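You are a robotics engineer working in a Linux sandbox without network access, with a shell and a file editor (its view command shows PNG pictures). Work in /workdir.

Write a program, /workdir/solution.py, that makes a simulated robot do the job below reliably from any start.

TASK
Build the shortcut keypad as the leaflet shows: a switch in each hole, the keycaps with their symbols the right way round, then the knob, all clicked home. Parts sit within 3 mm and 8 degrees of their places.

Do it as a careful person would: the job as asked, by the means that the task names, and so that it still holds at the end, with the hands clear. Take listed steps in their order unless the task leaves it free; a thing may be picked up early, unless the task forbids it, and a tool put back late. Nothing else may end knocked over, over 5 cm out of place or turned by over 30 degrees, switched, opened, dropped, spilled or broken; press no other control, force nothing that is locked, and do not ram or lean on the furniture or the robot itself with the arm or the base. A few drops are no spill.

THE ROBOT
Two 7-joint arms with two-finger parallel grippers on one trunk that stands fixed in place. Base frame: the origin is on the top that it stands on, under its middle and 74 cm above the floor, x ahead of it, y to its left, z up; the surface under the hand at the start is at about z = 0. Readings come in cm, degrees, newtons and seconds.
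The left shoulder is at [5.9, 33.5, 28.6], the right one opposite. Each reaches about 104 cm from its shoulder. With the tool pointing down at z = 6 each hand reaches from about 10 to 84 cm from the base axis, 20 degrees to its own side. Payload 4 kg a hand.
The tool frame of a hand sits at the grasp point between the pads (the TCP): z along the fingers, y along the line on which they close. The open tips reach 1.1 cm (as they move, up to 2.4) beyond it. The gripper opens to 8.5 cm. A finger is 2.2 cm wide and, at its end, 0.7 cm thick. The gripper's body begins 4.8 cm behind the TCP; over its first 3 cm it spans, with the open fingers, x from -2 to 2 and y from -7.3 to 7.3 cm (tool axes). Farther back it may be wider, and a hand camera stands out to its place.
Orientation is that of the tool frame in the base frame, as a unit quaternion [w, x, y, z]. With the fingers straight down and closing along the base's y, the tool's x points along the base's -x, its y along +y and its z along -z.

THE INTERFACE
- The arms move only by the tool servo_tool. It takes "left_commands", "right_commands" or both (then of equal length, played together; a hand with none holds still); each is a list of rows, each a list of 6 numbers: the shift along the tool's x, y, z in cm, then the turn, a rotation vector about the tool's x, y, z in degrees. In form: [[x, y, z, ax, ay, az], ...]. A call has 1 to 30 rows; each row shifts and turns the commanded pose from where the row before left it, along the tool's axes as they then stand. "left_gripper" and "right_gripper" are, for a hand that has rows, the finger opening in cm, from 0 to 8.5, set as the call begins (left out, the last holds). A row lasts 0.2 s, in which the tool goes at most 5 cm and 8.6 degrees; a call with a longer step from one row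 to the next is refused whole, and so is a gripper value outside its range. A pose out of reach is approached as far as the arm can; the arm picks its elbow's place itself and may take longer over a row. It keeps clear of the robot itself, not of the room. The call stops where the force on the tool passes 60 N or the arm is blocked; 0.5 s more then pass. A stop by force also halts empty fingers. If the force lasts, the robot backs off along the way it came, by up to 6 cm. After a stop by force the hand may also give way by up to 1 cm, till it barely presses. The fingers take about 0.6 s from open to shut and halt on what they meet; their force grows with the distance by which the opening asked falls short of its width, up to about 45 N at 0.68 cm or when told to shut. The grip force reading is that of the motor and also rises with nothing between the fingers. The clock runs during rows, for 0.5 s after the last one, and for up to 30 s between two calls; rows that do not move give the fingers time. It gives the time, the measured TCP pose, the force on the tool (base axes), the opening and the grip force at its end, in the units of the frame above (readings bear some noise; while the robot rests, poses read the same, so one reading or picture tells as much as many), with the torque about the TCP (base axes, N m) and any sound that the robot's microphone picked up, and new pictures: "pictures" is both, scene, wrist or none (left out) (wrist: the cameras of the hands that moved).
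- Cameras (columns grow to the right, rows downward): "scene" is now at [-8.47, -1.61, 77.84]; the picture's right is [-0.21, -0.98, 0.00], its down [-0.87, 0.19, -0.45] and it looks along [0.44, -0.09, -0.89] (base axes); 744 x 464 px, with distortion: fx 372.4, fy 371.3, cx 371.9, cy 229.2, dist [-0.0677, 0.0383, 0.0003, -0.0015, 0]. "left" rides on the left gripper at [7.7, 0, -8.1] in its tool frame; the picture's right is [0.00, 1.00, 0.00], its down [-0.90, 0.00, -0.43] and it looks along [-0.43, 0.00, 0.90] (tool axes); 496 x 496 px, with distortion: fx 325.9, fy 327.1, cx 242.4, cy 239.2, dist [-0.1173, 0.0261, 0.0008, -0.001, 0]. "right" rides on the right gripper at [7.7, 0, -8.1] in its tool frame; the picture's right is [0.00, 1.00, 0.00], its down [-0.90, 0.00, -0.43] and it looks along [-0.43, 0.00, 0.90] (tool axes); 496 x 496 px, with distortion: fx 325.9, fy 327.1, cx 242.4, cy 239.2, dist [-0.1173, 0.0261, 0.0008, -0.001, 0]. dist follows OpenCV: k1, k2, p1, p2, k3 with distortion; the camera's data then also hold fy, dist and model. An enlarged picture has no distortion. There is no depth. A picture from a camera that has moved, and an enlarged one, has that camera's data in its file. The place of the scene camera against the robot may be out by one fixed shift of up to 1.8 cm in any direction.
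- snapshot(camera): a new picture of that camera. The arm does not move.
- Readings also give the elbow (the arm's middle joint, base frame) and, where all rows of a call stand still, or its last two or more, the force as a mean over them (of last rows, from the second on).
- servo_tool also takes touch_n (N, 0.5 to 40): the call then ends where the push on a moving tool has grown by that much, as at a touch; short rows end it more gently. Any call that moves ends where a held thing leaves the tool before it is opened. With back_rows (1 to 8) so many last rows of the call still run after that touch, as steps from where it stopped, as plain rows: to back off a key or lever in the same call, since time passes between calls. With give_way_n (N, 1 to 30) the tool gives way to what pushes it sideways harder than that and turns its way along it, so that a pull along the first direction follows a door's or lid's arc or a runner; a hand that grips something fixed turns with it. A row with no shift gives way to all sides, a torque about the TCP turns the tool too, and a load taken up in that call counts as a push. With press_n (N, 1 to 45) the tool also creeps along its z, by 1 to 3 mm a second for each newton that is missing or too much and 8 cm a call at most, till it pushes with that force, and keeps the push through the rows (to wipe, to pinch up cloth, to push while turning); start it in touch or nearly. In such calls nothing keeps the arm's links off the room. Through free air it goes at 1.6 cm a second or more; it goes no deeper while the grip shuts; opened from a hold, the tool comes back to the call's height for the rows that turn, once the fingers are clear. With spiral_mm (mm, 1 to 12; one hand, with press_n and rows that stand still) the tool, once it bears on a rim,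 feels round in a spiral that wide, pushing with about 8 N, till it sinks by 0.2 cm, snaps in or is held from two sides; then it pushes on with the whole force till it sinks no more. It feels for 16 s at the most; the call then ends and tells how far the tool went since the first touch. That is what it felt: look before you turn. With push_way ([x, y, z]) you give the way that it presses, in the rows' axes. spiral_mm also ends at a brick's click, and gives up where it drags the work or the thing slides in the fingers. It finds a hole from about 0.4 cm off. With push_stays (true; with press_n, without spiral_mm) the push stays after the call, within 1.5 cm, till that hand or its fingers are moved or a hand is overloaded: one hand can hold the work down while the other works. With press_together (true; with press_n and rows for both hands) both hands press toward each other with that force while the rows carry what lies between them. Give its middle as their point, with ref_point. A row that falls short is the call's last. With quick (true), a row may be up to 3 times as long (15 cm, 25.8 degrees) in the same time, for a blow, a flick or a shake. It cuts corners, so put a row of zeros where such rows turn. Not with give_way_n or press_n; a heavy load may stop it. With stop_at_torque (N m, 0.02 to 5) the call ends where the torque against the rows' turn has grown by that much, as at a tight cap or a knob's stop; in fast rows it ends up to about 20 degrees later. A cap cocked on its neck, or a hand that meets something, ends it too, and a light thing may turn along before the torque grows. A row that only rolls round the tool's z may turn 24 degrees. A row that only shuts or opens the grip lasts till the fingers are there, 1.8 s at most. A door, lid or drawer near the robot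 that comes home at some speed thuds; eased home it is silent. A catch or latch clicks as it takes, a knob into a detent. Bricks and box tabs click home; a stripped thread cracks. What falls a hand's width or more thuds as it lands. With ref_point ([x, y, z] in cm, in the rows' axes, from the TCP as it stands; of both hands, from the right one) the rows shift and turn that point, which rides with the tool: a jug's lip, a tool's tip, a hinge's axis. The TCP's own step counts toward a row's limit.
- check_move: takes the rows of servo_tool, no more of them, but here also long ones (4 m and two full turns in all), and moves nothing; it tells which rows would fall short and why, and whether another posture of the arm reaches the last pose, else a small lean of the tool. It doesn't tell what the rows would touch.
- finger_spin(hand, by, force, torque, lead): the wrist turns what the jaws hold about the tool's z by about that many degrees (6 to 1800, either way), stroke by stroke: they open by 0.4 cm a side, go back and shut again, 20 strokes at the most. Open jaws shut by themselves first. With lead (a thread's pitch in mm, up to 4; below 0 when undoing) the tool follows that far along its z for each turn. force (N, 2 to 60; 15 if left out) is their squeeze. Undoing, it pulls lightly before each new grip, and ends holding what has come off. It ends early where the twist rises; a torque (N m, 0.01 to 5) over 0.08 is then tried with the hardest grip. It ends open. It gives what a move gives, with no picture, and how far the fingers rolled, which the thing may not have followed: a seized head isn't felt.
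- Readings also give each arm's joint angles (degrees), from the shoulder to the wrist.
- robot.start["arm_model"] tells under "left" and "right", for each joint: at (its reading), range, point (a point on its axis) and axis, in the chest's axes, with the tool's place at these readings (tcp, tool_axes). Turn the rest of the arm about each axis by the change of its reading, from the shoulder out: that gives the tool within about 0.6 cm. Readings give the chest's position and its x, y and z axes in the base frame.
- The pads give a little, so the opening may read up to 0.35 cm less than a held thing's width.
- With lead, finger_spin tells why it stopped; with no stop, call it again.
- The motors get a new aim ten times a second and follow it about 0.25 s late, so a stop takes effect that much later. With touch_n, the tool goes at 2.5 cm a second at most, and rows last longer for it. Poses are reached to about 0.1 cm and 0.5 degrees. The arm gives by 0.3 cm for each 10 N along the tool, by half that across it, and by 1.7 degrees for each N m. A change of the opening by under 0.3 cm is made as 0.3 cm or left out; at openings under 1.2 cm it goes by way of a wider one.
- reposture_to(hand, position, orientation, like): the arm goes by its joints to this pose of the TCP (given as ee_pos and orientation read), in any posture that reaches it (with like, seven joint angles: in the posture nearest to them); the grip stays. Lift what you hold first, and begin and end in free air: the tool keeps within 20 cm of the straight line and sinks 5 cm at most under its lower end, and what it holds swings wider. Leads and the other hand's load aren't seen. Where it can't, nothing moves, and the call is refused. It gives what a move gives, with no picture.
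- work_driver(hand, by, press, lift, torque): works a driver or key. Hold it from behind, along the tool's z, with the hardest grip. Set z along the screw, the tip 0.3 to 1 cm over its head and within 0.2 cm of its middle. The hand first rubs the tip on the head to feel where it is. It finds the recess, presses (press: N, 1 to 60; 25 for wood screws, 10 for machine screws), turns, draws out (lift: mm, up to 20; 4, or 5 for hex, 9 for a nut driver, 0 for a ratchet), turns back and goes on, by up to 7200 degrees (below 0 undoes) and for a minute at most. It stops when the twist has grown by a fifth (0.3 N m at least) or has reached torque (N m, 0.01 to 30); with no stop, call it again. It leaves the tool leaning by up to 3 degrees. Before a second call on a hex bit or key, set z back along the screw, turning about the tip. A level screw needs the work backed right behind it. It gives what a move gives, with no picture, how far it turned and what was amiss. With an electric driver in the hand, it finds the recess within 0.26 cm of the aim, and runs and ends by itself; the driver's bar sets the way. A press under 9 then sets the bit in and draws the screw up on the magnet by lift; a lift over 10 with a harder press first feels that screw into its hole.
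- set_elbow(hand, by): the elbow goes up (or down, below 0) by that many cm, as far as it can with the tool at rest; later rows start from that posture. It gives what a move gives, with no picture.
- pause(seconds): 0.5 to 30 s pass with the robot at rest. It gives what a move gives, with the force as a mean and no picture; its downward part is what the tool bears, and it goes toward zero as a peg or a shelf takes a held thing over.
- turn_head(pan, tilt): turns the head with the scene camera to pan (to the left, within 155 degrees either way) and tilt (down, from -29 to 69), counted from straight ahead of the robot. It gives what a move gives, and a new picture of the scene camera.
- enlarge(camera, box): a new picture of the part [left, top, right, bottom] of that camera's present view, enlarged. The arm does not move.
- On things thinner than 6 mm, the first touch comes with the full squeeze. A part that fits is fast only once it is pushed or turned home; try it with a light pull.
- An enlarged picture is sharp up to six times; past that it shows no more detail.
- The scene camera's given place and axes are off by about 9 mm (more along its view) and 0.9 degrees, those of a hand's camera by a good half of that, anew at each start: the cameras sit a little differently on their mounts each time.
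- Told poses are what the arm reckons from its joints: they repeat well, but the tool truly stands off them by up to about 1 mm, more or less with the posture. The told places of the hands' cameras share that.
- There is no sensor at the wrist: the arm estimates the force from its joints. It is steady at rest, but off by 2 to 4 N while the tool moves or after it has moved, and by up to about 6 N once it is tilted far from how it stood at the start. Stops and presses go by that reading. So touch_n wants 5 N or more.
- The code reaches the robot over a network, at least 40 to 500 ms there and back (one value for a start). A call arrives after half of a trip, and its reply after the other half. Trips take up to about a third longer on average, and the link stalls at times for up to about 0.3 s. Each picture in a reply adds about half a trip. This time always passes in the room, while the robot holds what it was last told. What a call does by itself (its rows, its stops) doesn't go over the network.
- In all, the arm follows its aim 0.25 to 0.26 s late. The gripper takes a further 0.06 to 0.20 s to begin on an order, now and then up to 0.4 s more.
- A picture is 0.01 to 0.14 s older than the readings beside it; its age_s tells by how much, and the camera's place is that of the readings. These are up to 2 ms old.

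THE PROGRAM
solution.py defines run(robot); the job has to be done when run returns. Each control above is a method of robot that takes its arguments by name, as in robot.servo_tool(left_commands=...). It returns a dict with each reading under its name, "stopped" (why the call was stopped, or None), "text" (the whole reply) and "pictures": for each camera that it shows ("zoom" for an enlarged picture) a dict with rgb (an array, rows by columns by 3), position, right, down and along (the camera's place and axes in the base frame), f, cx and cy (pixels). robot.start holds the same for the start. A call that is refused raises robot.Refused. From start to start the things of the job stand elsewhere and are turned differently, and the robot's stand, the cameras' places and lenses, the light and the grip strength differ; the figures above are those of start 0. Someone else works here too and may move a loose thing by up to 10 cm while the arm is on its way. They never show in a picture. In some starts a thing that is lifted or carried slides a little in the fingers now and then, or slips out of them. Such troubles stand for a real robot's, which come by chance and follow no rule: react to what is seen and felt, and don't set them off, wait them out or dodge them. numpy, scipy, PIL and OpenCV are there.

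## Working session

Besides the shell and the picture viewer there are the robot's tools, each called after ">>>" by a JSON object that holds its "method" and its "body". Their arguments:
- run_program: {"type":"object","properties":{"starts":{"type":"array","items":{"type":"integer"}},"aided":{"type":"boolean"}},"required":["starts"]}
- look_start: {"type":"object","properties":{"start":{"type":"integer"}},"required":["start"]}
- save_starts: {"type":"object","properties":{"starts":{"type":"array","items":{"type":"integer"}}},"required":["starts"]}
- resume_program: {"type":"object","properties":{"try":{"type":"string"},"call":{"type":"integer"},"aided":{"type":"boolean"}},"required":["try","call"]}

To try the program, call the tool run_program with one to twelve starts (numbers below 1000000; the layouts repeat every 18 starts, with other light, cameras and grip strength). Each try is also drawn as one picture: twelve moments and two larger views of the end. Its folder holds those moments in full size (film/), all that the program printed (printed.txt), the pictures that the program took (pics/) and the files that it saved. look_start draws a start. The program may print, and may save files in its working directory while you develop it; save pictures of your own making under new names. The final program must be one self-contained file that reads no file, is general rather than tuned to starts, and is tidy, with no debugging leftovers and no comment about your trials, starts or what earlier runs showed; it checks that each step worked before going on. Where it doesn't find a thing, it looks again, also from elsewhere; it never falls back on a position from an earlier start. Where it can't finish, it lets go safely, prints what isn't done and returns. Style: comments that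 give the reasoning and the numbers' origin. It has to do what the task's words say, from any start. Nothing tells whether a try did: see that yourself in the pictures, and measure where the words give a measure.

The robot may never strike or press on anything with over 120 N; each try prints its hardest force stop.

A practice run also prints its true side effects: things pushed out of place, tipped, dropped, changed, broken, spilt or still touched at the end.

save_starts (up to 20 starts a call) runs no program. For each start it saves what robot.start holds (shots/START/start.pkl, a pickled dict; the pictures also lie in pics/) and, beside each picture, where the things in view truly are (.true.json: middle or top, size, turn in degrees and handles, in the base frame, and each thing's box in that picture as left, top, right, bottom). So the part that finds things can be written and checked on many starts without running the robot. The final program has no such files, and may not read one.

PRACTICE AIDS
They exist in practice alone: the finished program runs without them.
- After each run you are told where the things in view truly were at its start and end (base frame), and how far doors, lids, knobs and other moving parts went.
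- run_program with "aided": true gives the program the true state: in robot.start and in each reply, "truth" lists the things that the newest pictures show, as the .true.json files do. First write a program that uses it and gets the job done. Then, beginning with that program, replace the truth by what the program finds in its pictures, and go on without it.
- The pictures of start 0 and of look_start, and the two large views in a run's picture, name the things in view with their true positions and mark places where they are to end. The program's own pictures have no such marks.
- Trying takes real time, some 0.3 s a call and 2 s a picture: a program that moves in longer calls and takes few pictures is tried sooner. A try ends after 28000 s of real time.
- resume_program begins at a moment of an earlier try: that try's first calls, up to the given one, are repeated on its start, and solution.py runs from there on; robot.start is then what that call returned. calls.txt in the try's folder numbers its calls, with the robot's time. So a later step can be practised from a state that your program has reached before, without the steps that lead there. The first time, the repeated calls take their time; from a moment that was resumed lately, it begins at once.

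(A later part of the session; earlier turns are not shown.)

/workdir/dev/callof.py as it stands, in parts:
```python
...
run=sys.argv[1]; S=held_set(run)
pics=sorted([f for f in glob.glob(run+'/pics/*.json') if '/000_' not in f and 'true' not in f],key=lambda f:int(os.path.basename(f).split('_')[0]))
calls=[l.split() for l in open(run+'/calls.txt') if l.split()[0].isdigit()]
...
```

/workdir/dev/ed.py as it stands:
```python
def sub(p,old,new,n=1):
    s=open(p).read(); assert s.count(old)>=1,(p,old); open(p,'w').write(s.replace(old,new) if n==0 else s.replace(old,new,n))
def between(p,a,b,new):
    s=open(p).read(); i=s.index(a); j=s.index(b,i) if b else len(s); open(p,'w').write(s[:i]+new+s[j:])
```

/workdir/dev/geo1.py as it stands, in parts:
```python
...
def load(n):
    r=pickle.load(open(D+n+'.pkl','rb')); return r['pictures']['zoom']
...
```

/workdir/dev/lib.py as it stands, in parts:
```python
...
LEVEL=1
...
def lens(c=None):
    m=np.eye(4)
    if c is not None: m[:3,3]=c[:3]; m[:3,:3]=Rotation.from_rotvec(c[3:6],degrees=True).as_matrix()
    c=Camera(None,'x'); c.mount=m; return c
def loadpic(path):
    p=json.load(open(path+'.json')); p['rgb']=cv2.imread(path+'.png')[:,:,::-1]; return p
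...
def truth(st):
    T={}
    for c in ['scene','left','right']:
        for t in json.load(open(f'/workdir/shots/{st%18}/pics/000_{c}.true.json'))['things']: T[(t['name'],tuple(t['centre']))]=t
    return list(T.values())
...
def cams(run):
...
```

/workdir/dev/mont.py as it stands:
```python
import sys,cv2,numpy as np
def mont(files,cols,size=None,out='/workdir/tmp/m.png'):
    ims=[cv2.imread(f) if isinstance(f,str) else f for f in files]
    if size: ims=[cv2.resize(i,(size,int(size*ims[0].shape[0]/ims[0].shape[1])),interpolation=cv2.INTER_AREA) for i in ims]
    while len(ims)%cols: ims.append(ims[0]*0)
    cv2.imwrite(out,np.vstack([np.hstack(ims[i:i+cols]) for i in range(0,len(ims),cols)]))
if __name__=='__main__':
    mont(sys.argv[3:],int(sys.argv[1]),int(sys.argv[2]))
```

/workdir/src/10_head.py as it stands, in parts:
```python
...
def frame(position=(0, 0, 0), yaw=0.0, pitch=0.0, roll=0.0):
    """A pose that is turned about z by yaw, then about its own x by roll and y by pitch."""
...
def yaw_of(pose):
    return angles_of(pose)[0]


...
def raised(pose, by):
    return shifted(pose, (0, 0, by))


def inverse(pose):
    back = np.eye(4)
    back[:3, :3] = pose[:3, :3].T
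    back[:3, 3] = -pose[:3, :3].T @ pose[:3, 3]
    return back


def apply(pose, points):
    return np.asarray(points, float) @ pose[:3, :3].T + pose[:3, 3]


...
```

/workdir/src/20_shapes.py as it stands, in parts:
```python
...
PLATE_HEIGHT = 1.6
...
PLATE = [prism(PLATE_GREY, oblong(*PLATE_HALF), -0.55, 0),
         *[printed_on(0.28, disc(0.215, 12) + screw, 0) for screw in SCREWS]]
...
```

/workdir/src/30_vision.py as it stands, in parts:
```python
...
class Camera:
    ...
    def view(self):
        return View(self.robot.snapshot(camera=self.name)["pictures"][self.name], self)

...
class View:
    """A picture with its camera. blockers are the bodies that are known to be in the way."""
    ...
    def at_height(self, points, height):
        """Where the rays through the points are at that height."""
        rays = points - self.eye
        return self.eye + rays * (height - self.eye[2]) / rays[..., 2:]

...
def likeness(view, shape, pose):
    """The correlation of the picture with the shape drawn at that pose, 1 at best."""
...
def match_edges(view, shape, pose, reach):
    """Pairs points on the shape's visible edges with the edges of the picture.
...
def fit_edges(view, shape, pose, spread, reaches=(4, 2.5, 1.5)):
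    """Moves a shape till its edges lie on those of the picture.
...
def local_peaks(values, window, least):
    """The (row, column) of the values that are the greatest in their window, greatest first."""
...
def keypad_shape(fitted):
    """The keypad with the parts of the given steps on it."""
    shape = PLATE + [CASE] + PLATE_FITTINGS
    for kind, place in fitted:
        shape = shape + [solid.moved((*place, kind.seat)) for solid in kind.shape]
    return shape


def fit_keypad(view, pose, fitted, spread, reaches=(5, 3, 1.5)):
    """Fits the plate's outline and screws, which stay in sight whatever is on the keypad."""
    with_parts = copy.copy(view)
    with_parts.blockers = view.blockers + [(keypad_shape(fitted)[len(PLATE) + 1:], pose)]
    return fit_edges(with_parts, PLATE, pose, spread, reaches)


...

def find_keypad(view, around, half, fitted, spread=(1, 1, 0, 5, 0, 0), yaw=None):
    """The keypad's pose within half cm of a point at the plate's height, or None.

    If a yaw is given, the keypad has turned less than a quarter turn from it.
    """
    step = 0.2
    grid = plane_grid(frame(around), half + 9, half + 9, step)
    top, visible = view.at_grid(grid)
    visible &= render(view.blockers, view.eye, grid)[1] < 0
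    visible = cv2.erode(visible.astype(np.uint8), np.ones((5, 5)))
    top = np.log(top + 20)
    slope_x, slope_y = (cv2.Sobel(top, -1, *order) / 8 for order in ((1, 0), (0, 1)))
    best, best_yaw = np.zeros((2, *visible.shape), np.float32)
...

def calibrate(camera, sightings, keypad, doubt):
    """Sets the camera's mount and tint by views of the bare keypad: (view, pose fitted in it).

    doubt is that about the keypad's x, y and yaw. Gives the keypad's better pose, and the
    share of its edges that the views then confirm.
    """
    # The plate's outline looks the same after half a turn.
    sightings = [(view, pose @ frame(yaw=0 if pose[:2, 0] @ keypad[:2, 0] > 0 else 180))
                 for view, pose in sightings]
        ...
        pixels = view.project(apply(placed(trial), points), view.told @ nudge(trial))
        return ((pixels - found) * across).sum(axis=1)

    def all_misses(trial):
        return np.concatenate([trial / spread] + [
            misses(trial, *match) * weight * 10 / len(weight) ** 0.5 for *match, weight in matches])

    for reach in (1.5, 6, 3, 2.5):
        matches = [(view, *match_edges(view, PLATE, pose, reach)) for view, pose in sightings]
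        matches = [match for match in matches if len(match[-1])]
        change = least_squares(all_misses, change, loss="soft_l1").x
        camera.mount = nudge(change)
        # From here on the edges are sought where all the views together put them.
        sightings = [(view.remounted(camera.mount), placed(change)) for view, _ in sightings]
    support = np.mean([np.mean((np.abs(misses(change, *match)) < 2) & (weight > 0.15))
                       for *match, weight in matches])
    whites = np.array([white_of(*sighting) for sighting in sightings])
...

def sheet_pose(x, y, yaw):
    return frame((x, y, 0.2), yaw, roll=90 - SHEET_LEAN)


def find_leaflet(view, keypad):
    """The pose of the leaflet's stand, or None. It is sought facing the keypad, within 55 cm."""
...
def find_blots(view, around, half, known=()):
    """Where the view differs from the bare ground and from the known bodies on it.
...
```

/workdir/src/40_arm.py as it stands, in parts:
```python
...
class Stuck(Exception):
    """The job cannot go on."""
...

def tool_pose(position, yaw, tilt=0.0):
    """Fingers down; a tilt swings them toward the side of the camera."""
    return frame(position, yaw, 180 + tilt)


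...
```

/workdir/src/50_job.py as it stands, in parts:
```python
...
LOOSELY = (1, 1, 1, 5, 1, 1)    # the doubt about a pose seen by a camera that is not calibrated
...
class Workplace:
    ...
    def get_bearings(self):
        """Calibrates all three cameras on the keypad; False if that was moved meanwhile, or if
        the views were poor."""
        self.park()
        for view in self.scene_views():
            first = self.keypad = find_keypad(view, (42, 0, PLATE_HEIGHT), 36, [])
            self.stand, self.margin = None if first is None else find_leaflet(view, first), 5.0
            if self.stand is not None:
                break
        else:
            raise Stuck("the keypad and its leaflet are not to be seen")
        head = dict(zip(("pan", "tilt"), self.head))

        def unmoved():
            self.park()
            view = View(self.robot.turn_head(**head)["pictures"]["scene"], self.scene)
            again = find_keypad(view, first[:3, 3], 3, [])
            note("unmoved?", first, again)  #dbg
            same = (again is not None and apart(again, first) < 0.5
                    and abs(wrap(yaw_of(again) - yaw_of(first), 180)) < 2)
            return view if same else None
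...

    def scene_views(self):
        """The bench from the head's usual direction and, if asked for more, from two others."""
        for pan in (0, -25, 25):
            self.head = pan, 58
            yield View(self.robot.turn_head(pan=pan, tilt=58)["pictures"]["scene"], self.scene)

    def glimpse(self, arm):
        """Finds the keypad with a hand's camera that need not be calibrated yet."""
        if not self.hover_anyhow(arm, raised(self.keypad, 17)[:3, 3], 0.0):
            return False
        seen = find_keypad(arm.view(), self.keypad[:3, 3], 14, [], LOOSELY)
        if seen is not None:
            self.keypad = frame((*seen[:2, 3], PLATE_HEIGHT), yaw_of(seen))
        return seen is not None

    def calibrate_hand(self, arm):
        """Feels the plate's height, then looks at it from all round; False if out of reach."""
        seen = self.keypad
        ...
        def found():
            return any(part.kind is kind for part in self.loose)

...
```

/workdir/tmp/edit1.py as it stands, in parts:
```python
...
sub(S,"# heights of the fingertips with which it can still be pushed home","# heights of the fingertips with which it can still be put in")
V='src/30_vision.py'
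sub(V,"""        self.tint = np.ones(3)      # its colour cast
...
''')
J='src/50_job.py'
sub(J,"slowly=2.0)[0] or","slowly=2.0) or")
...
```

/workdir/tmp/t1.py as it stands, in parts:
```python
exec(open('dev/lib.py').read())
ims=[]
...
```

View /workdir/tmp/m.png

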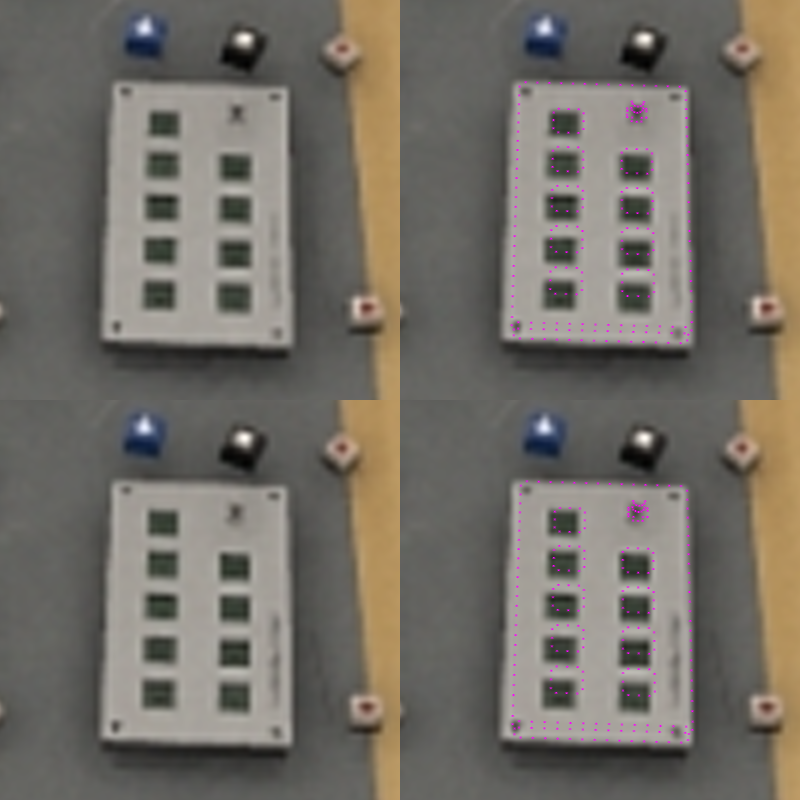

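```bash
cd /workdir && for d in runs/018* runs/02[01]*; do echo -n "$d "; grep -E "calibrate scene" $d/log.txt | cut -c20-100; done; cat dev/ed.py; ls runs/02*/pics/00[5-9]_scene.png runs/018*/pics/00[5-9]_scene.png 2>/dev/null | wc -l; df -h /workdir | tail -1
```

```text
runs/018_start10 ene 1 [-1.062  6.751  1.132 -0.976  0.636  3.447 -0.    -0.     0.004] rms px 0.2
runs/018_start11 ene 1 [-0.975  0.722  0.606  0.897  1.417 -0.445 -0.     0.     0.013] rms px 0.1
runs/018_start12 ene 1 [-0.303 -0.409 -0.424 -0.76   0.602 -0.867  0.    -0.     0.   ] rms px 0.4
runs/018_start7 ene 1 [ 0.029  0.082  0.493 -0.322  0.538  0.232 -0.    -0.     0.   ] rms px 0.2
runs/018_start8 ene 1 [ 0.701  0.268  1.829 -1.797  0.136 -0.561  0.     0.    -0.009] rms px 0.1
runs/018_start9 ene 1 [-0.18  -1.201  0.535  0.034 -0.302 -1.199 -0.    -0.     0.   ] rms px 1.0
runs/020_start13 ene 1 [ 1.62  -0.019 -1.767  0.175 -0.143 -1.354  0.    -0.    -0.007] rms px 0.2
runs/020_start14 ene 1 [ 0.573  5.233  1.396  0.758 -0.391  2.585  0.    -0.    -0.002] rms px 1.2
runs/020_start15 ene 1 [-0.485  3.115 -0.917 -0.097  0.559  0.838 -0.    -0.     0.005] rms px 0.2
runs/020_start16 ene 1 [-3.646  4.253  2.594 -0.144  2.357  1.436 -0.    -0.     0.012] rms px 0.5
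runs/020_start17 ene 1 [-0.613  0.225  1.082  0.434  0.114  0.723 -0.    -0.     0.009] rms px 0.4
runs/020_start29 ene 1 [ 0.025 -0.416  0.445 -0.627  0.311  0.191  0.     0.    -0.004] rms px 0.1
runs/021_start18 ene 1 [-0.419  0.824  1.553 -0.65  -1.195  0.046 -0.    -0.    -0.007] rms px 0.1
runs/021_start19 runs/021_start22 ene 1 [ 0.827 -1.318 -0.861  0.228  0.563 -1.658 -0.     0.     0.001] rms px 1.4
runs/021_start23 ene 1 [ 0.569  0.594 -0.771  0.741  0.551  0.608  0.     0.     0.003] rms px 0.2
runs/021_start25 ene 1 [ 0.554  5.442  1.122 -0.758 -0.385  3.155 -0.     0.    -0.012] rms px 0.4
runs/021_start26 ene 1 [-0.113  0.128  0.512 -0.319 -0.663  0.482 -0.     0.    -0.005] rms px 0.1
def sub(p,old,new,n=1):
    s=open(p).read(); assert s.count(old)>=1,(p,old); open(p,'w').write(s.replace(old,new) if n==0 else s.replace(old,new,n))
def between(p,a,b,new):
    s=open(p).read(); i=s.index(a); j=s.index(b,i) if b else len(s); open(p,'w').write(s[:i]+new+s[j:])
14
/dev/vda        252G  2.2G   80G   3% /
```

```bash
cd /workdir && cat > tmp/t2.py <<'E'
exec(open('dev/lib.py').read()); LEVEL=0
def piclist(run): return [f[:-5] for f in sorted(glob.glob(run+'/pics/*.json'),key=lambda f:int(os.path.basename(f).split('_')[0])) if 'true' not in f and '/000' not in f]
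out={}
for run in sorted(glob.glob('runs/02[01]*')):
    C=cams(run)
    if 'scene' not in C: continue
    P=piclist(run); z=[f for f in P if 'zoom' in f and json.load(open(f+'.json'))['position'][2]>50]
    close=z[0]; plain=[f for f in P[:P.index(close)] if 'scene' in f][-1]
    T=np.array([t['centre'] for t in truth(int(run.split('start')[1])) if 'keypad' not in t['name'] and t['centre'][2]<1.2])
    rays=[]
    for f,(x,y) in zip(z[1:10],itertools.product((13, 42, 71), (-31, 0, 31))):
        v=View(loadpic(f),C['scene']); blots,_=find_blots(v,np.array([x,y,.8]),16)
        for b in blots:
            d=np.linalg.norm(T[:,:2]-b[:2],axis=1)
            if d.min()<2.5: rays.append((v.told,apply(inverse(v.pose),b),T[d.argmin()],d.min()))
    print(run,len(rays),np.round(sorted([r[3] for r in rays]),1)[-8:],flush=True)
    out[run]=dict(close=close,plain=plain,rays=rays,K=C['K'])
pickle.dump(out,open('tmp/scenecal.pkl','wb'))
E
python tmp/t2.py
```

```text
runs/020_start13 17 [1.4 1.4 1.6 1.6 1.7 1.8 1.8 1.8]
runs/020_start14 16 [0.6 0.7 0.7 0.7 0.8 0.9 1.  1.1]
runs/020_start15 15 [1.  1.1 1.4 1.5 1.5 1.5 1.7 1.7]
runs/020_start16 17 [0.8 0.8 0.9 0.9 1.  1.  1.3 1.3]
runs/020_start17 17 [0.3 0.5 0.7 0.7 0.8 0.8 0.8 0.9]
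runs/020_start29 18 [0.3 0.3 0.3 0.4 0.5 0.5 0.6 0.8]
runs/021_start18 16 [0.2 0.2 0.2 0.2 0.4 0.5 0.5 0.9]
runs/021_start22 18 [0.3 0.3 0.5 0.6 0.7 0.7 0.8 0.9]
runs/021_start23 19 [0.5 0.5 0.6 0.6 0.6 0.6 0.9 1.1]
runs/021_start25 17 [0.7 0.8 0.9 0.9 1.1 1.1 1.5 1.6]
runs/021_start26 16 [0.3 0.3 0.3 0.3 0.4 0.4 0.4 0.5]
```

```bash
cd /workdir && cat > tmp/t3.py <<'E'
exec(open('dev/lib.py').read()); LEVEL=0
D=pickle.load(open('tmp/scenecal.pkl','rb'))
src=open('src/30_vision.py').read(); a=src.index('def calibrate('); b=src.index('def sheet_pose'); code=src[a:b].replace('weight * 10 /','weight * W /').replace('match_edges(view, PLATE,','match_edges(view, SH,')
exec(code)
def err(d,mount):
    e=[]
    for told,loc,t,_ in d['rays']:
        P=told@mount; q=apply(P,loc); r=q-P[:3,3]; q=P[:3,3]+r*(0.8-P[2,3])/r[2]; e.append(np.linalg.norm(q[:2]-t[:2]))
    return np.array(e)
for run,d in D.items():
    v=View(loadpic(d['plain']),lens()); close=View(loadpic(d['close']),lens())
    rough=find_keypad(v,d['K'][:3,3],8,[],(1,1,2,5,0,0))
    line=[]
    for SH in (PLATE,keypad_shape([])):
      for W in (10,3,1):
        pose=fit_keypad(close, rough, [], (1, 1, 2, 3, 1, 1), (12, 6, 3, 1.5))[0]
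        if SH is not PLATE: pose=pose@frame(yaw=0 if pose[:2,0]@d['K'][:2,0]>0 else 180); pose=fit_edges(close,SH,pose,(1,1,2,3,1,1),(6,3,1.5))[0]
        c=lens(); K,s=calibrate(c,[(close,pose)],d['K'],(0.02,0.02,0.1)); e=err(d,c.mount)
        line.append('%.1f/%.1f s%.2f'%(e.mean(),e.max(),s))
    print(run[-10:],' | '.join(line),flush=True)
E
python tmp/t3.py
```

```text
20_start13 0.9/1.5 s0.77 | 0.8/1.3 s0.77 | 0.4/0.9 s0.96 | 0.7/1.2 s0.64 | 0.5/0.8 s0.62 | 0.6/0.8 s0.61
20_start14 0.4/1.0 s1.00 | 0.4/1.0 s1.00 | 0.4/1.0 s1.00 | 0.4/1.0 s0.97 | 0.4/1.0 s0.96 | 0.4/1.0 s0.93
20_start15 0.5/0.9 s0.99 | 0.5/0.9 s0.99 | 0.5/0.9 s0.99 | 0.5/0.9 s0.96 | 0.5/0.9 s0.95 | 0.5/1.0 s0.91
20_start16 0.8/1.3 s0.74 | 0.8/1.5 s0.45 | 0.8/1.4 s0.68 | 0.5/1.1 s0.87 | 0.5/1.1 s0.93 | 0.7/1.1 s0.73
20_start17 0.4/0.9 s0.99 | 0.4/0.9 s0.99 | 0.4/0.9 s0.99 | 0.4/0.9 s0.97 | 0.4/0.9 s0.97 | 0.4/0.9 s0.96
20_start29 0.3/0.8 s1.00 | 0.3/0.9 s1.00 | 0.3/0.9 s1.00 | 0.3/0.7 s0.99 | 0.3/0.7 s0.92 | 0.3/0.9 s0.93
21_start18 0.3/0.9 s1.00 | 0.3/0.9 s0.99 | 0.3/1.0 s0.92 | 0.2/0.9 s0.98 | 0.2/0.8 s0.98 | 0.2/0.9 s0.97
21_start22 0.4/0.9 s0.89 | 0.3/0.8 s0.86 | 0.3/0.8 s0.87 | 0.6/1.6 s0.92 | 0.3/0.7 s0.85 | 0.3/0.7 s0.85
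21_start23 0.4/1.1 s1.00 | 0.4/1.1 s0.93 | 0.4/1.3 s1.00 | 0.4/1.1 s0.97 | 0.4/1.1 s0.97 | 0.4/1.3 s0.95
21_start25 0.3/0.8 s1.00 | 0.3/0.8 s1.00 | 0.5/0.9 s0.82 | 0.3/0.8 s0.95 | 0.3/0.8 s0.95 | 0.4/0.8 s0.92
21_start26 0.3/0.5 s1.00 | 0.3/0.5 s1.00 | 0.2/0.5 s1.00 | 0.2/0.4 s0.99 | 0.2/0.5 s0.99 | 0.2/0.5 s0.99
```

```bash
cd /workdir && cp -r src tmp/src_run021 && python - <<'E'
exec(open('dev/ed.py').read())
p='src/30_vision.py'
between(p,"    shape, found = keypad_shape(fitted), []\n","    score, pose = max(found","""    shape, found = keypad_shape(fitted), []
    flips, heights = (0, 180) if yaw is None else (0,), {around[2] + k * spread[2] for k in (-1, 0, 1)}
    for peak, flip, height in itertools.product(local_peaks(best, 7, 0.15)[:6], flips, heights):
        pose = frame(view.at_height(grid[peak], height), best_yaw[peak] + flip)
        pose = fit_keypad(view, pose, fitted, spread, (7, 4, 2.5, 1.5))[0]
        found.append((likeness(view, shape, pose), pose))
""")
E
cat > tmp/t4.py <<'E'
exec(open('dev/lib.py').read()); LEVEL=0
for run in sorted(glob.glob('runs/02[01]*'))[int(sys.argv[1])::2]:
    f=sorted(glob.glob(run+'/pics/00[1-9]_scene.png'))[0][:-4]; line=[]
    for dz in (0,-4,4):
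        c=lens(); c.zero=dz; v=View(loadpic(f),c); t=time.time()
        p=find_keypad(v,(42,0,1.6),36,[],(1,1,3,5,0,0))
        if p is None: line.append('None'); continue
        line.append('%.1f %.1f %.1f y%.0f l%.2f'%(p[0,3],p[1,3],p[2,3]+dz,yaw_of(p),likeness(v,keypad_shape([]),p)))
    print(run[-10:],' | '.join(line),round(time.time()-t,1),flush=True)
E
export OMP_NUM_THREADS=1 OPENBLAS_NUM_THREADS=1; python tmp/t4.py 0 > tmp/a.txt & python tmp/t4.py 1; wait; cat tmp/a.txt
```

```text
20_start14 45.6 -5.6 3.2 y92 l0.92 | 45.9 -5.6 2.8 y92 l0.91 | 45.4 -5.6 3.4 y92 l0.92 5.5
20_start16 43.6 -10.4 4.7 y58 l0.96 | 44.4 -10.7 3.6 y58 l0.91 | 43.4 -10.4 5.0 y58 l0.96 6.1
20_start29 19.3 0.9 1.8 y177 l0.96 | 19.3 0.9 1.7 y177 l0.96 | 19.2 0.9 2.0 y177 l0.96 6.2
21_start19 44.4 -5.1 6.0 y-2 l0.92 | 45.5 -5.2 4.6 y-2 l0.77 | 44.0 -5.1 6.4 y-2 l0.92 4.9
21_start23 42.0 0.2 0.5 y15 l0.91 | 42.2 0.2 0.2 y15 l0.92 | 40.9 0.1 1.9 y15 l0.81 5.3
21_start26 17.5 -6.5 2.4 y72 l0.95 | 17.7 -6.6 2.1 y72 l0.95 | 17.5 -6.5 2.6 y72 l0.95 5.6
20_start13 47.7 -15.6 6.2 y85 l0.93 | 48.7 -16.0 4.8 y83 l0.90 | 47.4 -15.6 6.5 y84 l0.93 4.8
20_start15 50.1 -4.4 4.0 y77 l0.91 | 50.2 -4.5 3.9 y77 l0.90 | 49.9 -4.4 4.2 y77 l0.91 5.4
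20_start17 45.0 -5.0 1.8 y-6 l0.91 | 45.2 -5.0 1.5 y-6 l0.92 | 44.4 -4.9 2.5 y-6 l0.86 6.2
21_start18 23.6 -1.0 3.7 y92 l0.93 | 23.7 -1.0 3.5 y92 l0.93 | 23.5 -1.0 3.9 y92 l0.92 5.6
21_start22 30.6 -6.9 2.3 y25 l0.97 | 31.0 -7.0 1.6 y25 l0.93 | 30.4 -6.9 2.7 y25 l0.96 5.8
21_start25 33.7 -17.1 3.3 y-98 l0.91 | 33.7 -17.1 3.2 y-98 l0.91 | 33.5 -17.1 3.5 y-98 l0.91 4.9
```

```bash
cd /workdir && cat > tmp/t3.py <<'E'
exec(open('dev/lib.py').read()); LEVEL=0
D=pickle.load(open('tmp/scenecal.pkl','rb'))
src=open('src/30_vision.py').read(); a=src.index('def calibrate('); b=src.index('def sheet_pose'); code=src[a:b].replace('weight * 10 /','weight * W /').replace('match_edges(view, PLATE,','match_edges(view, SH,')
exec(code)
def err(d,c):
    e=[]
    for told,loc,t,_ in d['rays']:
        P=raised(told,-c.zero)@c.mount; q=apply(P,loc); r=q-P[:3,3]; q=P[:3,3]+r*(0.8-P[2,3])/r[2]; e.append(np.linalg.norm(q[:2]-t[:2]))
    return np.array(e)
for run,d in D.items():
    v=View(loadpic(d['plain']),lens())
    rough=find_keypad(v,d['K'][:3,3],8,[],(1,1,3,5,0,0)); zero=rough[2,3]-1.6; rough=raised(rough,-zero)
    line=[]; SH=PLATE
    for how in (0,1,2):
      for W in (10,3):
        c=lens(); c.zero=zero; close=View(loadpic(d['close']),c)
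        if how==0: pose=fit_keypad(close, rough, [], (1, 1, 2, 3, 1, 1), (12, 6, 3, 1.5))[0]
        if how==1: pose=fit_edges(close,keypad_shape([]),rough,(1,1,2,3,1,1),(12,6,3,1.5))[0]
        if how==2: pose=find_keypad(close,rough[:3,3],2,[],LOOSELY)
        K,s=calibrate(c,[(close,pose)],d['K'],(0.02,0.02,0.1)); e=err(d,c)
        line.append('%.1f/%.1f s%.2f'%(e.mean(),e.max(),s))
    l=find_leaflet(View(loadpic(d['plain']),c),d['K'])
    print(run[-10:],' | '.join(line),l[:2,3].round(1),flush=True)
E
OMP_NUM_THREADS=1 python tmp/t3.py
```

```text
20_start13 0.4/1.1 s0.99 | 0.4/1.1 s0.99 | 0.4/1.1 s0.99 | 0.4/1.1 s0.99 | 0.4/1.1 s0.99 | 0.4/1.1 s0.99 [47.9 19.3]
20_start14 0.4/1.0 s1.00 | 0.4/1.0 s1.00 | 0.4/1.0 s1.00 | 0.4/1.0 s1.00 | 0.4/1.0 s1.00 | 0.4/1.0 s1.00 [41.6 16.3]
20_start15 0.5/0.9 s0.99 | 0.4/0.9 s0.99 | 0.5/0.9 s0.99 | 0.4/0.9 s0.99 | 0.5/0.9 s0.99 | 0.4/0.9 s0.99 [51.4 21.5]
20_start16 0.4/1.1 s1.00 | 0.4/1.1 s1.00 | 0.4/1.1 s1.00 | 0.4/1.1 s1.00 | 0.4/1.1 s1.00 | 0.4/1.1 s1.00 [45.6 18.8]
20_start17 0.4/0.9 s0.99 | 0.4/0.9 s0.99 | 0.4/0.9 s0.99 | 0.4/0.9 s0.99 | 0.4/0.9 s0.99 | 0.4/0.9 s0.99 [58.1 17.2]
20_start29 0.3/0.8 s1.00 | 0.3/0.9 s1.00 | 0.3/0.8 s1.00 | 0.3/0.9 s1.00 | 0.3/0.8 s1.00 | 0.3/0.9 s1.00 [47.9  9.7]
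21_start18 0.3/0.9 s1.00 | 0.3/0.9 s0.99 | 0.3/0.9 s1.00 | 0.3/0.9 s0.99 | 0.3/0.9 s1.00 | 0.3/0.9 s0.99 [49.3 15.5]
21_start22 0.4/0.9 s0.89 | 0.3/0.7 s0.84 | 0.4/0.9 s0.89 | 0.3/0.7 s0.85 | 0.4/0.9 s0.89 | 0.3/0.7 s0.85 [44.5 14.3]
21_start23 0.4/1.1 s1.00 | 0.4/1.1 s0.91 | 0.4/1.1 s1.00 | 0.4/1.1 s0.91 | 0.4/1.1 s1.00 | 0.4/1.1 s0.91 [50.6 20. ]
21_start25 0.3/0.8 s1.00 | 0.3/0.8 s1.00 | 0.3/0.8 s1.00 | 0.3/0.8 s1.00 | 0.3/0.8 s1.00 | 0.3/0.8 s1.00 [43.3 15.4]
21_start26 0.3/0.5 s1.00 | 0.3/0.5 s1.00 | 0.3/0.5 s1.00 | 0.3/0.5 s1.00 | 0.3/0.5 s1.00 | 0.3/0.5 s1.00 [46.   0.2]
```

```bash
cd /workdir && python - <<'E'
exec(open('dev/ed.py').read())
p='src/30_vision.py'
sub(p,'''def find_keypad(view, around, half, fitted, spread=(1, 1, 0, 5, 0, 0), yaw=None):
    """The keypad's pose within half cm of a point at the plate's height, or None.

    If a yaw is given, the keypad has turned less than a quarter turn from it.
    """''','''def find_keypad(view, around, half, fitted, spread=(1, 1, 0, 5, 0, 0), yaw=None, rises=(0,)):
    """The keypad's pose within half cm of a point at the plate's height, or None.

    If a yaw is given, the keypad has turned less than a quarter turn from it. rises are the
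    errors of that height that are tried.
    """''')
sub(p,'''    flips, heights = (0, 180) if yaw is None else (0,), {around[2] + k * spread[2] for k in (-1, 0, 1)}
    for peak, flip, height in itertools.product(local_peaks(best, 7, 0.15)[:6], flips, heights):
        pose = frame(view.at_height(grid[peak], height), best_yaw[peak] + flip)
''','''    flips = (0, 180) if yaw is None else (0,)
    for peak, flip, rise in itertools.product(local_peaks(best, 7, 0.15)[:6], flips, rises):
        pose = frame(view.at_height(grid[peak], around[2] + rise), best_yaw[peak] + flip)
''')
p='src/50_job.py'
sub(p,'''        for view in self.scene_views():
            first = self.keypad = find_keypad(view, (42, 0, PLATE_HEIGHT), 36, [])
            self.stand, self.margin = None if first is None else find_leaflet(view, first), 5.0
            if self.stand is not None:
                break
        else:
            raise Stuck("the keypad and its leaflet are not to be seen")
        head = dict(zip(("pan", "tilt"), self.head))
''','''        if not any(self.first_sight(view) for view in self.scene_views()):
            raise Stuck("the keypad and its leaflet are not to be seen")
        first, head = self.keypad, dict(zip(("pan", "tilt"), self.head))
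''')
sub(p,'''    def scene_views(self):
        """The bench from the head's usual direction and, if asked for more, from two others."""
        for pan in (0, -25, 25):
            self.head = pan, 58
            yield View(self.robot.turn_head(pan=pan, tilt=58)["pictures"]["scene"], self.scene)
''','''    def scene_views(self):
        """The bench from the head's usual direction and, if asked for more, from two others."""
        for pan in (0, -25, 25):
            self.head = pan, 58
            yield View(self.robot.turn_head(pan=pan, tilt=58)["pictures"]["scene"], self.scene)

    def first_sight(self, view):
        """Finds keypad and stand with the scene camera as it is told; gives whether it has."""
        seen = find_keypad(view, (42, 0, PLATE_HEIGHT), 36, [], (1, 1, 3, 5, 0, 0), rises=(-3, 0, 3))
        if seen is None:
            return False
        # The camera's height can be off by 5 cm. The keypad's size in the picture tells by how much.
        self.scene.zero += seen[2, 3] - PLATE_HEIGHT
        self.keypad = raised(seen, PLATE_HEIGHT - seen[2, 3])
        self.stand, self.margin = find_leaflet(View(view.picture, self.scene), self.keypad), 5.0
        return self.stand is not None
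''')
E
show(){ awk -v s="=== step $2 " -v e="=== step $(($2+1)) " 'index($0,s){p=1} index($0,e){p=0} p' runs/021_start$1/log.txt | grep -v "~" | grep -v -E " seen|keypad fit|bench|elbow" | cut -c1-200; }; show 25 10; show 26 10
```

```text
  528  === step 10 green keycap
  528  plan right green keycap (60.43 -24.79 0.00 | 179.7 0.0 -0.0) grip (60.43 -24.79 2.42 | 179.7 180.0 0.0) to (36.13 -15.03 4.69 | -97.1 -180.0 -0.0) home 42 barred 0
  532  plan right green keycap (59.15 -24.56 0.00 | 178.9 -0.0 0.0) grip (59.15 -24.56 2.42 | 178.9 180.0 0.0) to (36.13 -15.03 4.69 | -97.1 -180.0 -0.0) home 42 barred 0
  537    gripped (59.20 -24.53 2.42 | 179.0 179.9 -0.3) 1.8 17.3 [-1.1, -1.0, -0.1]
  541     STOP stopped in row 11 (right hand): the held thing left the tool; the commanded pose is now the measured one (37.26 -15.52 6.77 | -101.4 -179.9 0.4)
  541  TROUBLE Trouble('the part has slipped out of the right hand')
  547    home? green keycap [-0.13 -0.02  0.1 ] 90.0 (1.0, 0.48, [0.23, 0.3, 0.23, 0.25])
  552  STRAY (38.16 -15.00 2.98 | -32.4 -172.8 -0.1) 0.81
  566  plan right green keycap (38.16 -15.00 2.98 | -32.4 -172.8 -0.1) grip (38.61 -15.26 4.09 | -30.0 180.0 0.0) to (34.78 -5.33 2.46 | -7.0 180.0 0.0) pinch 1.88 1197 barred 0
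  574    gripped (38.60 -15.24 4.02 | -30.1 -179.9 -0.0) 1.8 20.4 [-0.7, 0.5, -0.9]
  586    no plan by plans_home 0 0
  587  plan right green keycap (33.02 -5.24 0.92 | -1.8 98.9 1.9) grip (34.88 -5.29 2.40 | -1.5 -130.0 0.0) to (34.38 -3.69 2.01 | -97.0 140.0 0.0) aside 331 barred 0
  590    no plan by plans_home 0 0
  591  plan right green keycap (33.04 -5.31 0.94 | 1.2 97.9 0.5) grip (34.91 -5.27 2.45 | 1.2 -130.0 0.0) to (34.38 -3.67 1.99 | -97.0 140.0 0.0) aside 314 barred 0
  599    gripped (34.99 -5.26 2.41 | 1.3 -130.2 -0.0) 1.8 16.5 [0.1, 0.2, -2.4]
  616    no plan by plans_home 0 0
  616    no plan by plans_aside 0 0
  620  plan right green keycap (34.07 -5.15 0.98 | -87.0 95.2 -0.5) grip (34.10 -5.76 2.67 | 180.0 180.0 0.0) to (43.19 -17.25 2.62 | 173.0 180.0 0.0) pinch 1.49 900 barred 0
  625    no plan by plans_home 0 0
  625    no plan by plans_aside 0 0
  627  plan right green keycap (34.12 -5.16 0.98 | -86.5 96.3 0.2) grip (34.16 -5.77 2.65 | 180.0 180.0 0.0) to (43.19 -17.24 2.61 | 173.0 180.0 0.0) pinch 1.54 925 barred 0
  635    gripped (34.18 -5.76 2.54 | 179.9 -180.0 0.2) 1.24 16.3 [-0.4, -1.1, -0.7]
  648    no plan by plans_home 0 0
  649  plan right green keycap (43.25 -16.63 0.98 | -93.9 94.8 0.6) grip (43.13 -18.50 2.51 | -93.8 -130.0 0.0) to (25.38 -9.69 1.95 | -97.0 140.0 0.0) aside 190 barred 0
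  654    no plan by plans_home 0 0
  655  plan right green keycap (43.23 -16.56 0.95 | -94.7 95.7 1.0) grip (43.08 -18.42 2.47 | -94.6 -130.0 0.0) to (49.38 -21.69 1.96 | -97.0 140.0 0.0) aside 239 barred 0
  662    gripped (43.03 -18.45 2.40 | -94.5 -130.0 -0.0) 1.8 20.6 [1.1, 0.1, -0.1]
  680  plan right green keycap (49.38 -23.47 0.01 | 85.6 0.0 -0.0) grip (49.38 -23.47 2.42 | -94.4 180.0 0.0) to (36.18 -15.05 4.68 | 83.0 180.0 -0.0) home 91 barred 0
  684  plan right green keycap (49.41 -23.44 0.00 | 85.5 0.0 -0.0) grip (49.41 -23.44 2.42 | -94.5 180.0 0.0) to (36.18 -15.05 4.68 | 83.0 180.0 -0.0) home 91 barred 0
  689    gripped (49.43 -23.55 2.43 | -94.5 179.9 0.1) 1.8 16.6 [-1.1, 0.1, 0.0]
  694     STOP stopped in row 11 (right hand): the held thing left the tool; the commanded pose is now the measured one (43.32 -19.61 6.85 | -179.5 -180.0 -0.2)
  694  TROUBLE Trouble('the part has slipped out of the right hand')
  705    home? green keycap [0.02 0.01 0.1 ] -0.6 (1.0, 0.6, [0.2, 0.1, 0.09, 0.11])
  711    home? green keycap [ 0.04 -0.    0.1 ] 89.5 (1.0, 0.5, [-0.11, -0.02, -0.12, -0.15])
  716    home? green keycap [0.05 0.   0.1 ] 179.5 (1.0, 0.53, [0.01, 0.02, 0.12, 0.11])
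  724    home? green keycap [0.07 0.09 0.1 ] -89.8 (1.0, 0.53, [-0.04, -0.02, -0.02, 0.06])
  724    no plan by plans_home 0 0
  726  plan right green keycap (45.99 -21.42 0.95 | -101.5 95.3 0.5) grip (45.67 -22.98 2.63 | 78.6 140.0 0.0) to (49.40 -21.53 1.67 | 83.0 -130.0 0.0) aside 202 barred 0
  729    no plan by plans_home 0 0
  733  plan right green keycap (46.01 -21.45 0.96 | 78.0 -96.4 -0.9) grip (45.69 -23.00 2.62 | 78.1 140.0 0.0) to (49.40 -21.53 1.68 | 83.0 -130.0 0.0) aside 292 barred 1
  740    gripped (45.66 -22.94 2.57 | 78.3 140.1 0.1) 1.8 16.4 [-0.2, -1.1, -1.8]
  759  plan right green keycap (49.31 -22.75 0.00 | 61.2 -0.0 0.0) grip (49.31 -22.75 2.42 | 61.2 180.0 0.0) to (36.18 -15.05 4.68 | -97.0 -180.0 -0.0) home 101 barred 0
  763  plan right green keycap (49.31 -22.72 0.00 | 61.4 -0.0 0.0) grip (49.31 -22.72 2.42 | 61.4 180.0 0.0) to (36.18 -15.05 4.68 | -97.0 -180.0 -0.0) home 101 barred 0
  769    gripped (49.30 -22.78 2.43 | 61.2 -179.7 -0.2) 1.8 16.5 [-0.9, -0.3, -1.4]
  782    held [-0.018 -0.01   2.416] [0.2 0.3 0.3] moved [ 0.06 -0.04  0.01] 0.82 1.8
  789    hover [-0.03 -0.01  0.53] [ 0.1 -0.1 -0.3]
  793    touch [0.03 0.01 0.2 ] [ 0.1 -0.1 -0.1] [-1.0, -0.9, -1.0]
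  797    home? green keycap [0.02 0.02 0.1 ] -0.5 (1.0, 0.96, [0.97, 0.86, 0.8, 0.84])
  805     heard snap
  805    pressed 22 True [0.11 0.09 0.02] [-1.3, -0.3, 0.1] 0.0
  879  === step 10 green keycap
  886    no plan by plans_home 1 1
 1000    no plan by plans_aside 1240 26
 1105    no plan by plans_to_pinch 920 23
 1115  plan left green keycap (12.02 -28.68 0.00 | -81.9 -0.0 0.0) grip (12.79 -28.47 2.65 | -165.0 160.0 0.0) to (27.93 -2.15 2.65 | -112.4 160.0 0.0) pinch 2.00 1323 barred 0
 1125    no plan by plans_home 1 1
 1227    no plan by plans_aside 1080 26
 1336    no plan by plans_to_pinch 920 23
 1411    no plan by plans_to_reach 2720 26
 1411  TROUBLE Trouble('the green keycap does not lie as expected')
 1421    no plan by plans_home 1 1
 1556    no plan by plans_aside 1280 26
 1679    no plan by plans_to_pinch 920 23
 1738  plan left green keycap (11.93 -28.62 0.00 | -82.6 -0.0 -0.0) grip (13.22 -28.28 2.67 | -165.0 145.0 0.0) to (28.14 -1.64 2.67 | -112.4 145.0 0.0) pinch 2.02 1455 barred 10
 1753    no plan by plans_home 2 1
 1881    no plan by plans_aside 2160 26
 2011    no plan by plans_to_pinch 1840 25
 2078  plan left green keycap (11.92 -28.64 -0.00 | -82.5 -0.0 -0.0) grip (13.22 -28.29 2.67 | -165.0 145.0 0.0) to (28.14 -1.64 2.67 | -112.4 145.0 0.0) pinch 2.02 1454 barred 11
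 2087    gripped (13.16 -28.28 2.71 | -165.4 145.1 0.1) 1.78 20.7 [-1.7, -2.8, 0.1]
 2105  plan left green keycap (27.52 -2.92 0.00 | -27.5 0.0 -0.0) grip (27.52 -2.92 2.42 | 152.5 180.0 0.0) to (16.88 -1.43 4.68 | -112.4 -180.0 0.0) home 70 barred 0
 2110  plan left green keycap (27.57 -2.95 0.00 | -27.0 0.0 -0.0) grip (27.57 -2.95 2.42 | 153.0 180.0 0.0) to (16.88 -1.43 4.68 | -112.4 -180.0 0.0) home 70 barred 0
 2117    gripped (27.53 -2.95 2.40 | 153.1 180.0 -0.1) 1.78 19.3 [-1.6, 1.8, 1.1]
 2127    held [-0.021 -0.013  2.403] [180.   -0.9   0.6] moved [-0.06  0.    0.03] 0.87 1.78
 2134    hover [-0.03 -0.    0.53] [ 0.1  0.4 -0.2]
 2139    touch [-0.04 -0.02  0.11] [ 0.1  0.4 -0.2] [-1.0, 0.7, 2.5]
 2143    home? green keycap [-0.02  0.02  0.1 ] -0.3 (1.0, 0.96, [0.97, 0.85, 0.8, 0.85])
 2153     heard snap
 2153    pressed 22 True [ 0.06 -0.12  0.02] [-1.3, 0.2, 3.8] 0.0
```

```bash
cd /workdir && awk '/=== step 10 /{p=1} /=== step 11 /{p=0} p' runs/021_start26/log.txt | grep " check " > tmp/chk.txt; wc -l tmp/chk.txt; sed -n '1,3p;20,22p' tmp/chk.txt | cut -c1-420; sed -E 's/.*\]\] //; s/[0-9]+(\.[0-9]+)?/N/g' tmp/chk.txt | sort | uniq -c | sort -rn | head -8 | cut -c1-200; awk '{print $3}' tmp/chk.txt | sort | uniq -c; grep -n "check_move" runs/021_start26/calls.txt | sed -n '300p' | cut -c1-600
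```

```text
1908 tmp/chk.txt
  882~    check left [[12, -29, 8, 98, 180], [12, -29, 7, 98, 180], [12, -29, 2, 98, 180], [12, -29, 7, 98, 180], [17, -1, 9, 248, 180], [17, -1, 5, 248, 180]] row 3, 4, 5, 6, 7 (row 3: the arm would meet the other arm; short by 5.7 cm and 6.0 degrees; another posture of the arm re
  882~    check left [[19, 0, 8, 139, 180], [12, -29, 8, 98, 180], [12, -29, 7, 98, 180], [12, -29, 2, 98, 180], [12, -29, 7, 98, 180], [17, -1, 9, 248, 180], [17, -1, 5, 248, 180]] row 3, 4, 5, 6, 7 (row 3: the arm would meet the other arm; short by 6.0 cm and 8.0 degrees; another posture of the arm re
  883~    check left [[19, 0, 8, 180, 180], [19, 0, 8, 98, 180], [12, -29, 8, 98, 180], [12, -29, 7, 98, 180], [12, -29, 2, 98, 180], [12, -29, 7, 98, 180], [17, -1, 9, 248, 180], [17, -1, 5, 248, 180]] row 4, 5, 6, 7, 8 (row 4: the arm would meet the other arm; short by 7.1 cm and 0.0 degrees; another posture of the arm re
  895~    check left [[32, 0, 8, 139, 180], [12, -29, 8, 98, 180], [12, -29, 7, 98, 180], [12, -29, 2, 98, 180], [12, -29, 7, 98, 180], [28, -3, 7, 158, 180], [28, -3, 2, 158, 180]] row 3, 4, 5, 6 (row 3: the arm would meet the other arm; short by 4.2 cm and 5.0 degrees; another posture of the arm reach
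  895~    check left [[12, -29, 8, 98, 180], [12, -29, 7, 98, 180], [12, -29, 2, 98, 180]] row 3, 4, 5 (row 3: the arm would meet the other arm; short by 5.7 cm and 6.0 degrees; no clear posture reaches the last p
  895~    check left [[19, 0, 8, 139, 180], [12, -29, 8, 98, 180], [12, -29, 7, 98, 180], [12, -29, 2, 98, 180]] row 3, 4, 5 (row 3: the arm would meet the other arm; short by 6.0 cm and 8.0 degrees; no clear posture reaches the last p
    210 row N, N, N (row N: the arm would meet the robot's body; short by N cm and N degrees; no clear posture reaches the las
    183 row N, N (row N: the arm would meet the robot's body; short by N cm and N degrees; another posture of the arm reaches 
    177 row N, N, N (row N: the arm would meet the other arm; short by N cm and N degrees; no clear posture reaches the last p
    138 row N, N, N (row N: the arm would meet the robot's body; short by N cm and N degrees; no clear posture reaches the la
    119 row N, N, N, N, N (row N: the arm would meet the robot's body; short by N cm and N degrees; another posture of the ar
    113 row N, N, N, N, N (row N: the arm would meet the other arm; short by N cm and N degrees; another posture of the arm re
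    104 row N, N, N, N (row N: the arm would meet the robot's body; short by N cm and N degrees; another posture of the arm re
    101 row N, N, N, N, N (row N: the arm would meet the robot's body; short by N cm and N degrees; another posture of the arm
   1900 left
      8 right
779:779 1016.7 s check_move
```

View /workdir/runs/021_start26/film.png

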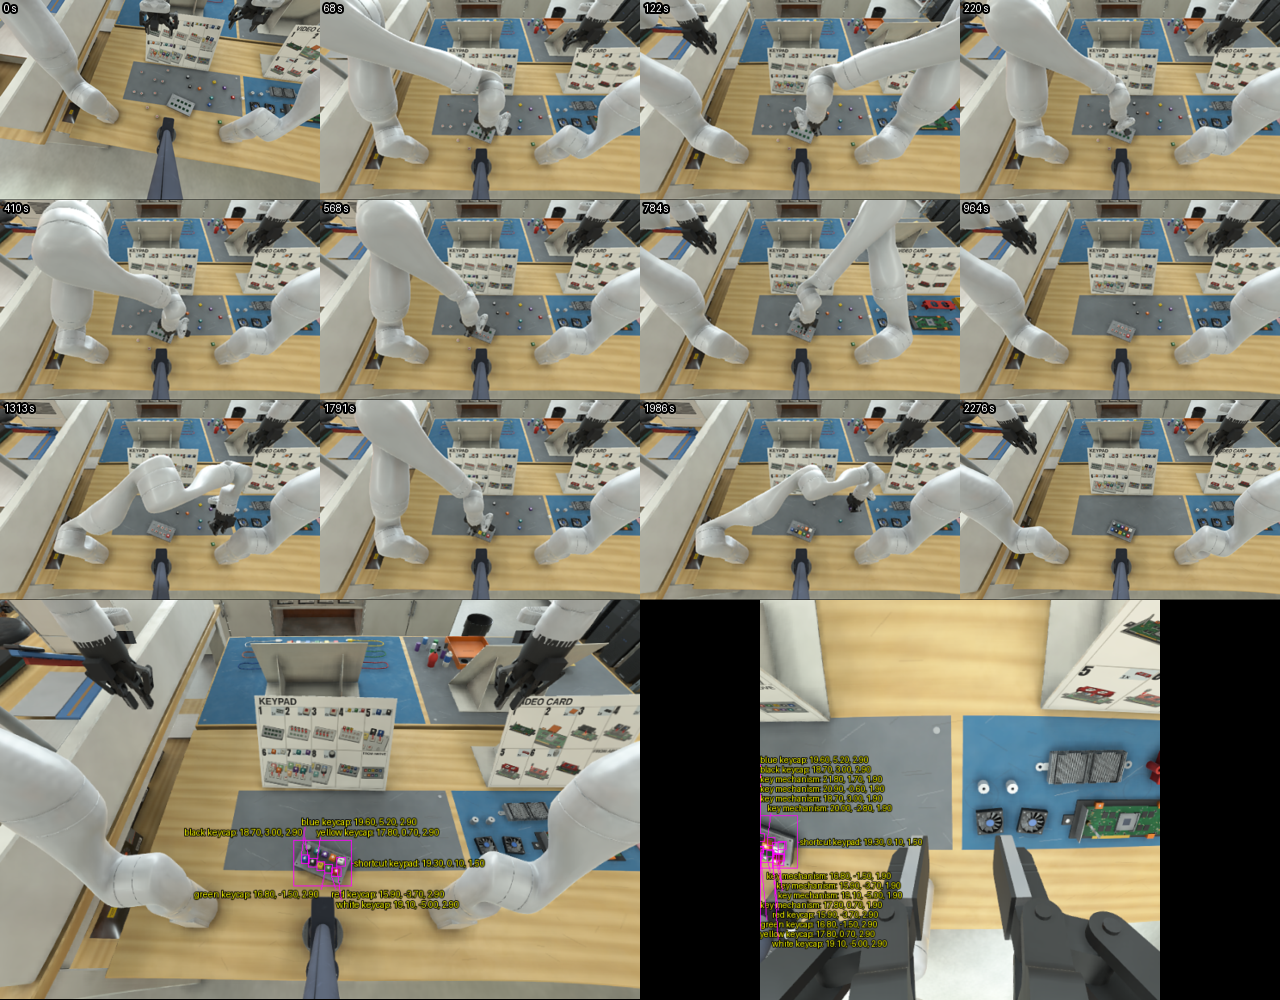

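```bash
cd /workdir && cat runs/0*/log.txt | grep " check [lr]" | sed -E 's/.*\]\] //; s/row [0-9, ]+/row /g; s/[0-9]+(\.[0-9]+)?/N/g' | awk -F';' '{print $1 ";" substr($3,1,34)}' | sort | uniq -c | sort -rn | awk '{k=$0; print substr(k,1,150)}' | head -24; cat dev/inject_probe.py; cat dev/inject_drop.py
```

```text
    788 row (row : the arm would meet the robot's body; another posture of the arm re
    539 row (row : the arm would meet the other arm; no clear posture reaches the last
    503 row (row : the arm would meet the robot's body; another posture of the arm
    355 row (row : the arm would meet the robot's body; another posture of the arm reache
    271 row (row : the arm would meet the robot's body; no clear posture reaches the las
    247 row (row : the arm would meet the other arm; another posture of the arm re
    237 row (row : the arm would meet the other arm; another posture of the arm r
    171 row (row : the arm would meet the robot's body; another posture of the ar
    166 row (row : the arm would meet the robot's body; no clear posture reaches the la
    150 row (row : the arm would meet the other arm; another posture of the arm
    135  row (row : the arm would meet the robot's body; another posture of the arm r
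    131 row (row : the arm would meet the other arm; another posture of the arm reach
    128  row (row : the arm would meet the other arm; no clear posture reaches the last
    123  row (row : the arm would meet the robot's body; another posture of the arm reache
    122  row (row : the arm would meet the robot's body; no clear posture reaches the la
    120 row (row : the arm would meet the robot's body; no clear posture rea
    107 row (row : the arm would meet the robot's body; no clear posture reaches the last
    106 row (row : the arm would meet the robot's body; another posture of the arm reach
     95  row (row : the arm would meet the robot's body; no clear posture reaches 
     94  row (row : the arm would meet the robot's body; another posture of the ar
     84 row (row : the arm would meet the robot's body; no clear posture reaches t
     74 row (row : the arm would meet the robot's body; another posture of t
     65 row (row : the arm would meet the other arm; another posture of the ar
     64 row (row : the arm would meet the robot's body; another posture of the 

def run(robot):
    np.set_printoptions(suppress=True,precision=3,linewidth=200)
    b=Builder(robot)
    for arm in b.arms:
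        arm.move_near(raised(arm.pose, 38 - arm.pose[2, 3]))
        arm.follow([arm.station(b.parking_pose(arm))])
    for arm in b.arms:
        s=np.sign(arm.shoulder[1])
        for p,w in (((40,20*s,38),0),((40,20*s,38),90),((40,20*s,38),-90),((22,-2*s,12),0),((22,-2*s,12),100),((22,-2*s,12),-100),((30,10*s,12),0)):
            yaw=arm.bearing(tool_pose(p,0))+180+w
            arm.follow([arm.station(tool_pose(p,yaw))],3.0)
            a=np.array(arm.reading('ee_pos')); q=arm.reading('orientation')
            for i in range(3):
                r=robot.snapshot(camera=arm.name) if i!=1 else robot.enlarge(camera=arm.name,box=[100,100,200,200])
                if i==0 and w==0 and p[0]==40: note(list(r))
                pic=r['pictures'][arm.name if i!=1 else 'zoom']
                R=np.column_stack([pic[k] for k in('right','down','along')])
                note('P',arm.name,i,a.tolist(),r.get(arm.name+'_ee_pos'),np.array(pic['position']).tolist(),R.ravel().tolist(),q)
            r=robot.pause(seconds=0.5); note('Q',r[arm.name+'_ee_pos'])
        arm.follow([arm.station(b.parking_pose(arm))])

# practice only: lets each part fall once on or near the keypad
_insert=Builder.insert; _done=set(); _rng=None
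def _dropping(self,arm,place):
    global _rng
    if _rng is None: _rng=np.random.default_rng(int(abs(self.keypad[0,3])*1000))
    n=len(self.fitted)
    if n in _done or n in (0,1,3,5): return _insert(self,arm,place)
    _done.add(n)
    at=apply(self.keypad,(_rng.uniform(-7.5,7.5),_rng.uniform(-5,5),0)); goal=arm.pose.copy(); goal[:2,3]=at[:2]
    if self.headroom(arm,[goal],3.0)<1: return _insert(self,arm,place)
    arm.move_near(goal); v=_rng.normal(0,1.0,2); asked=arm.asked
    note('INJECT drop',arm.load[0].name,apply(inverse(self.keypad),at).round(1),v.round(1))
    try: arm.servo([[*v.tolist(),0,0,0,0]]*2+[STILL],asked+1.0)
    except Trouble: pass
    arm.set_gap(asked)
    raise Trouble('injected')
Builder.insert=_dropping
```

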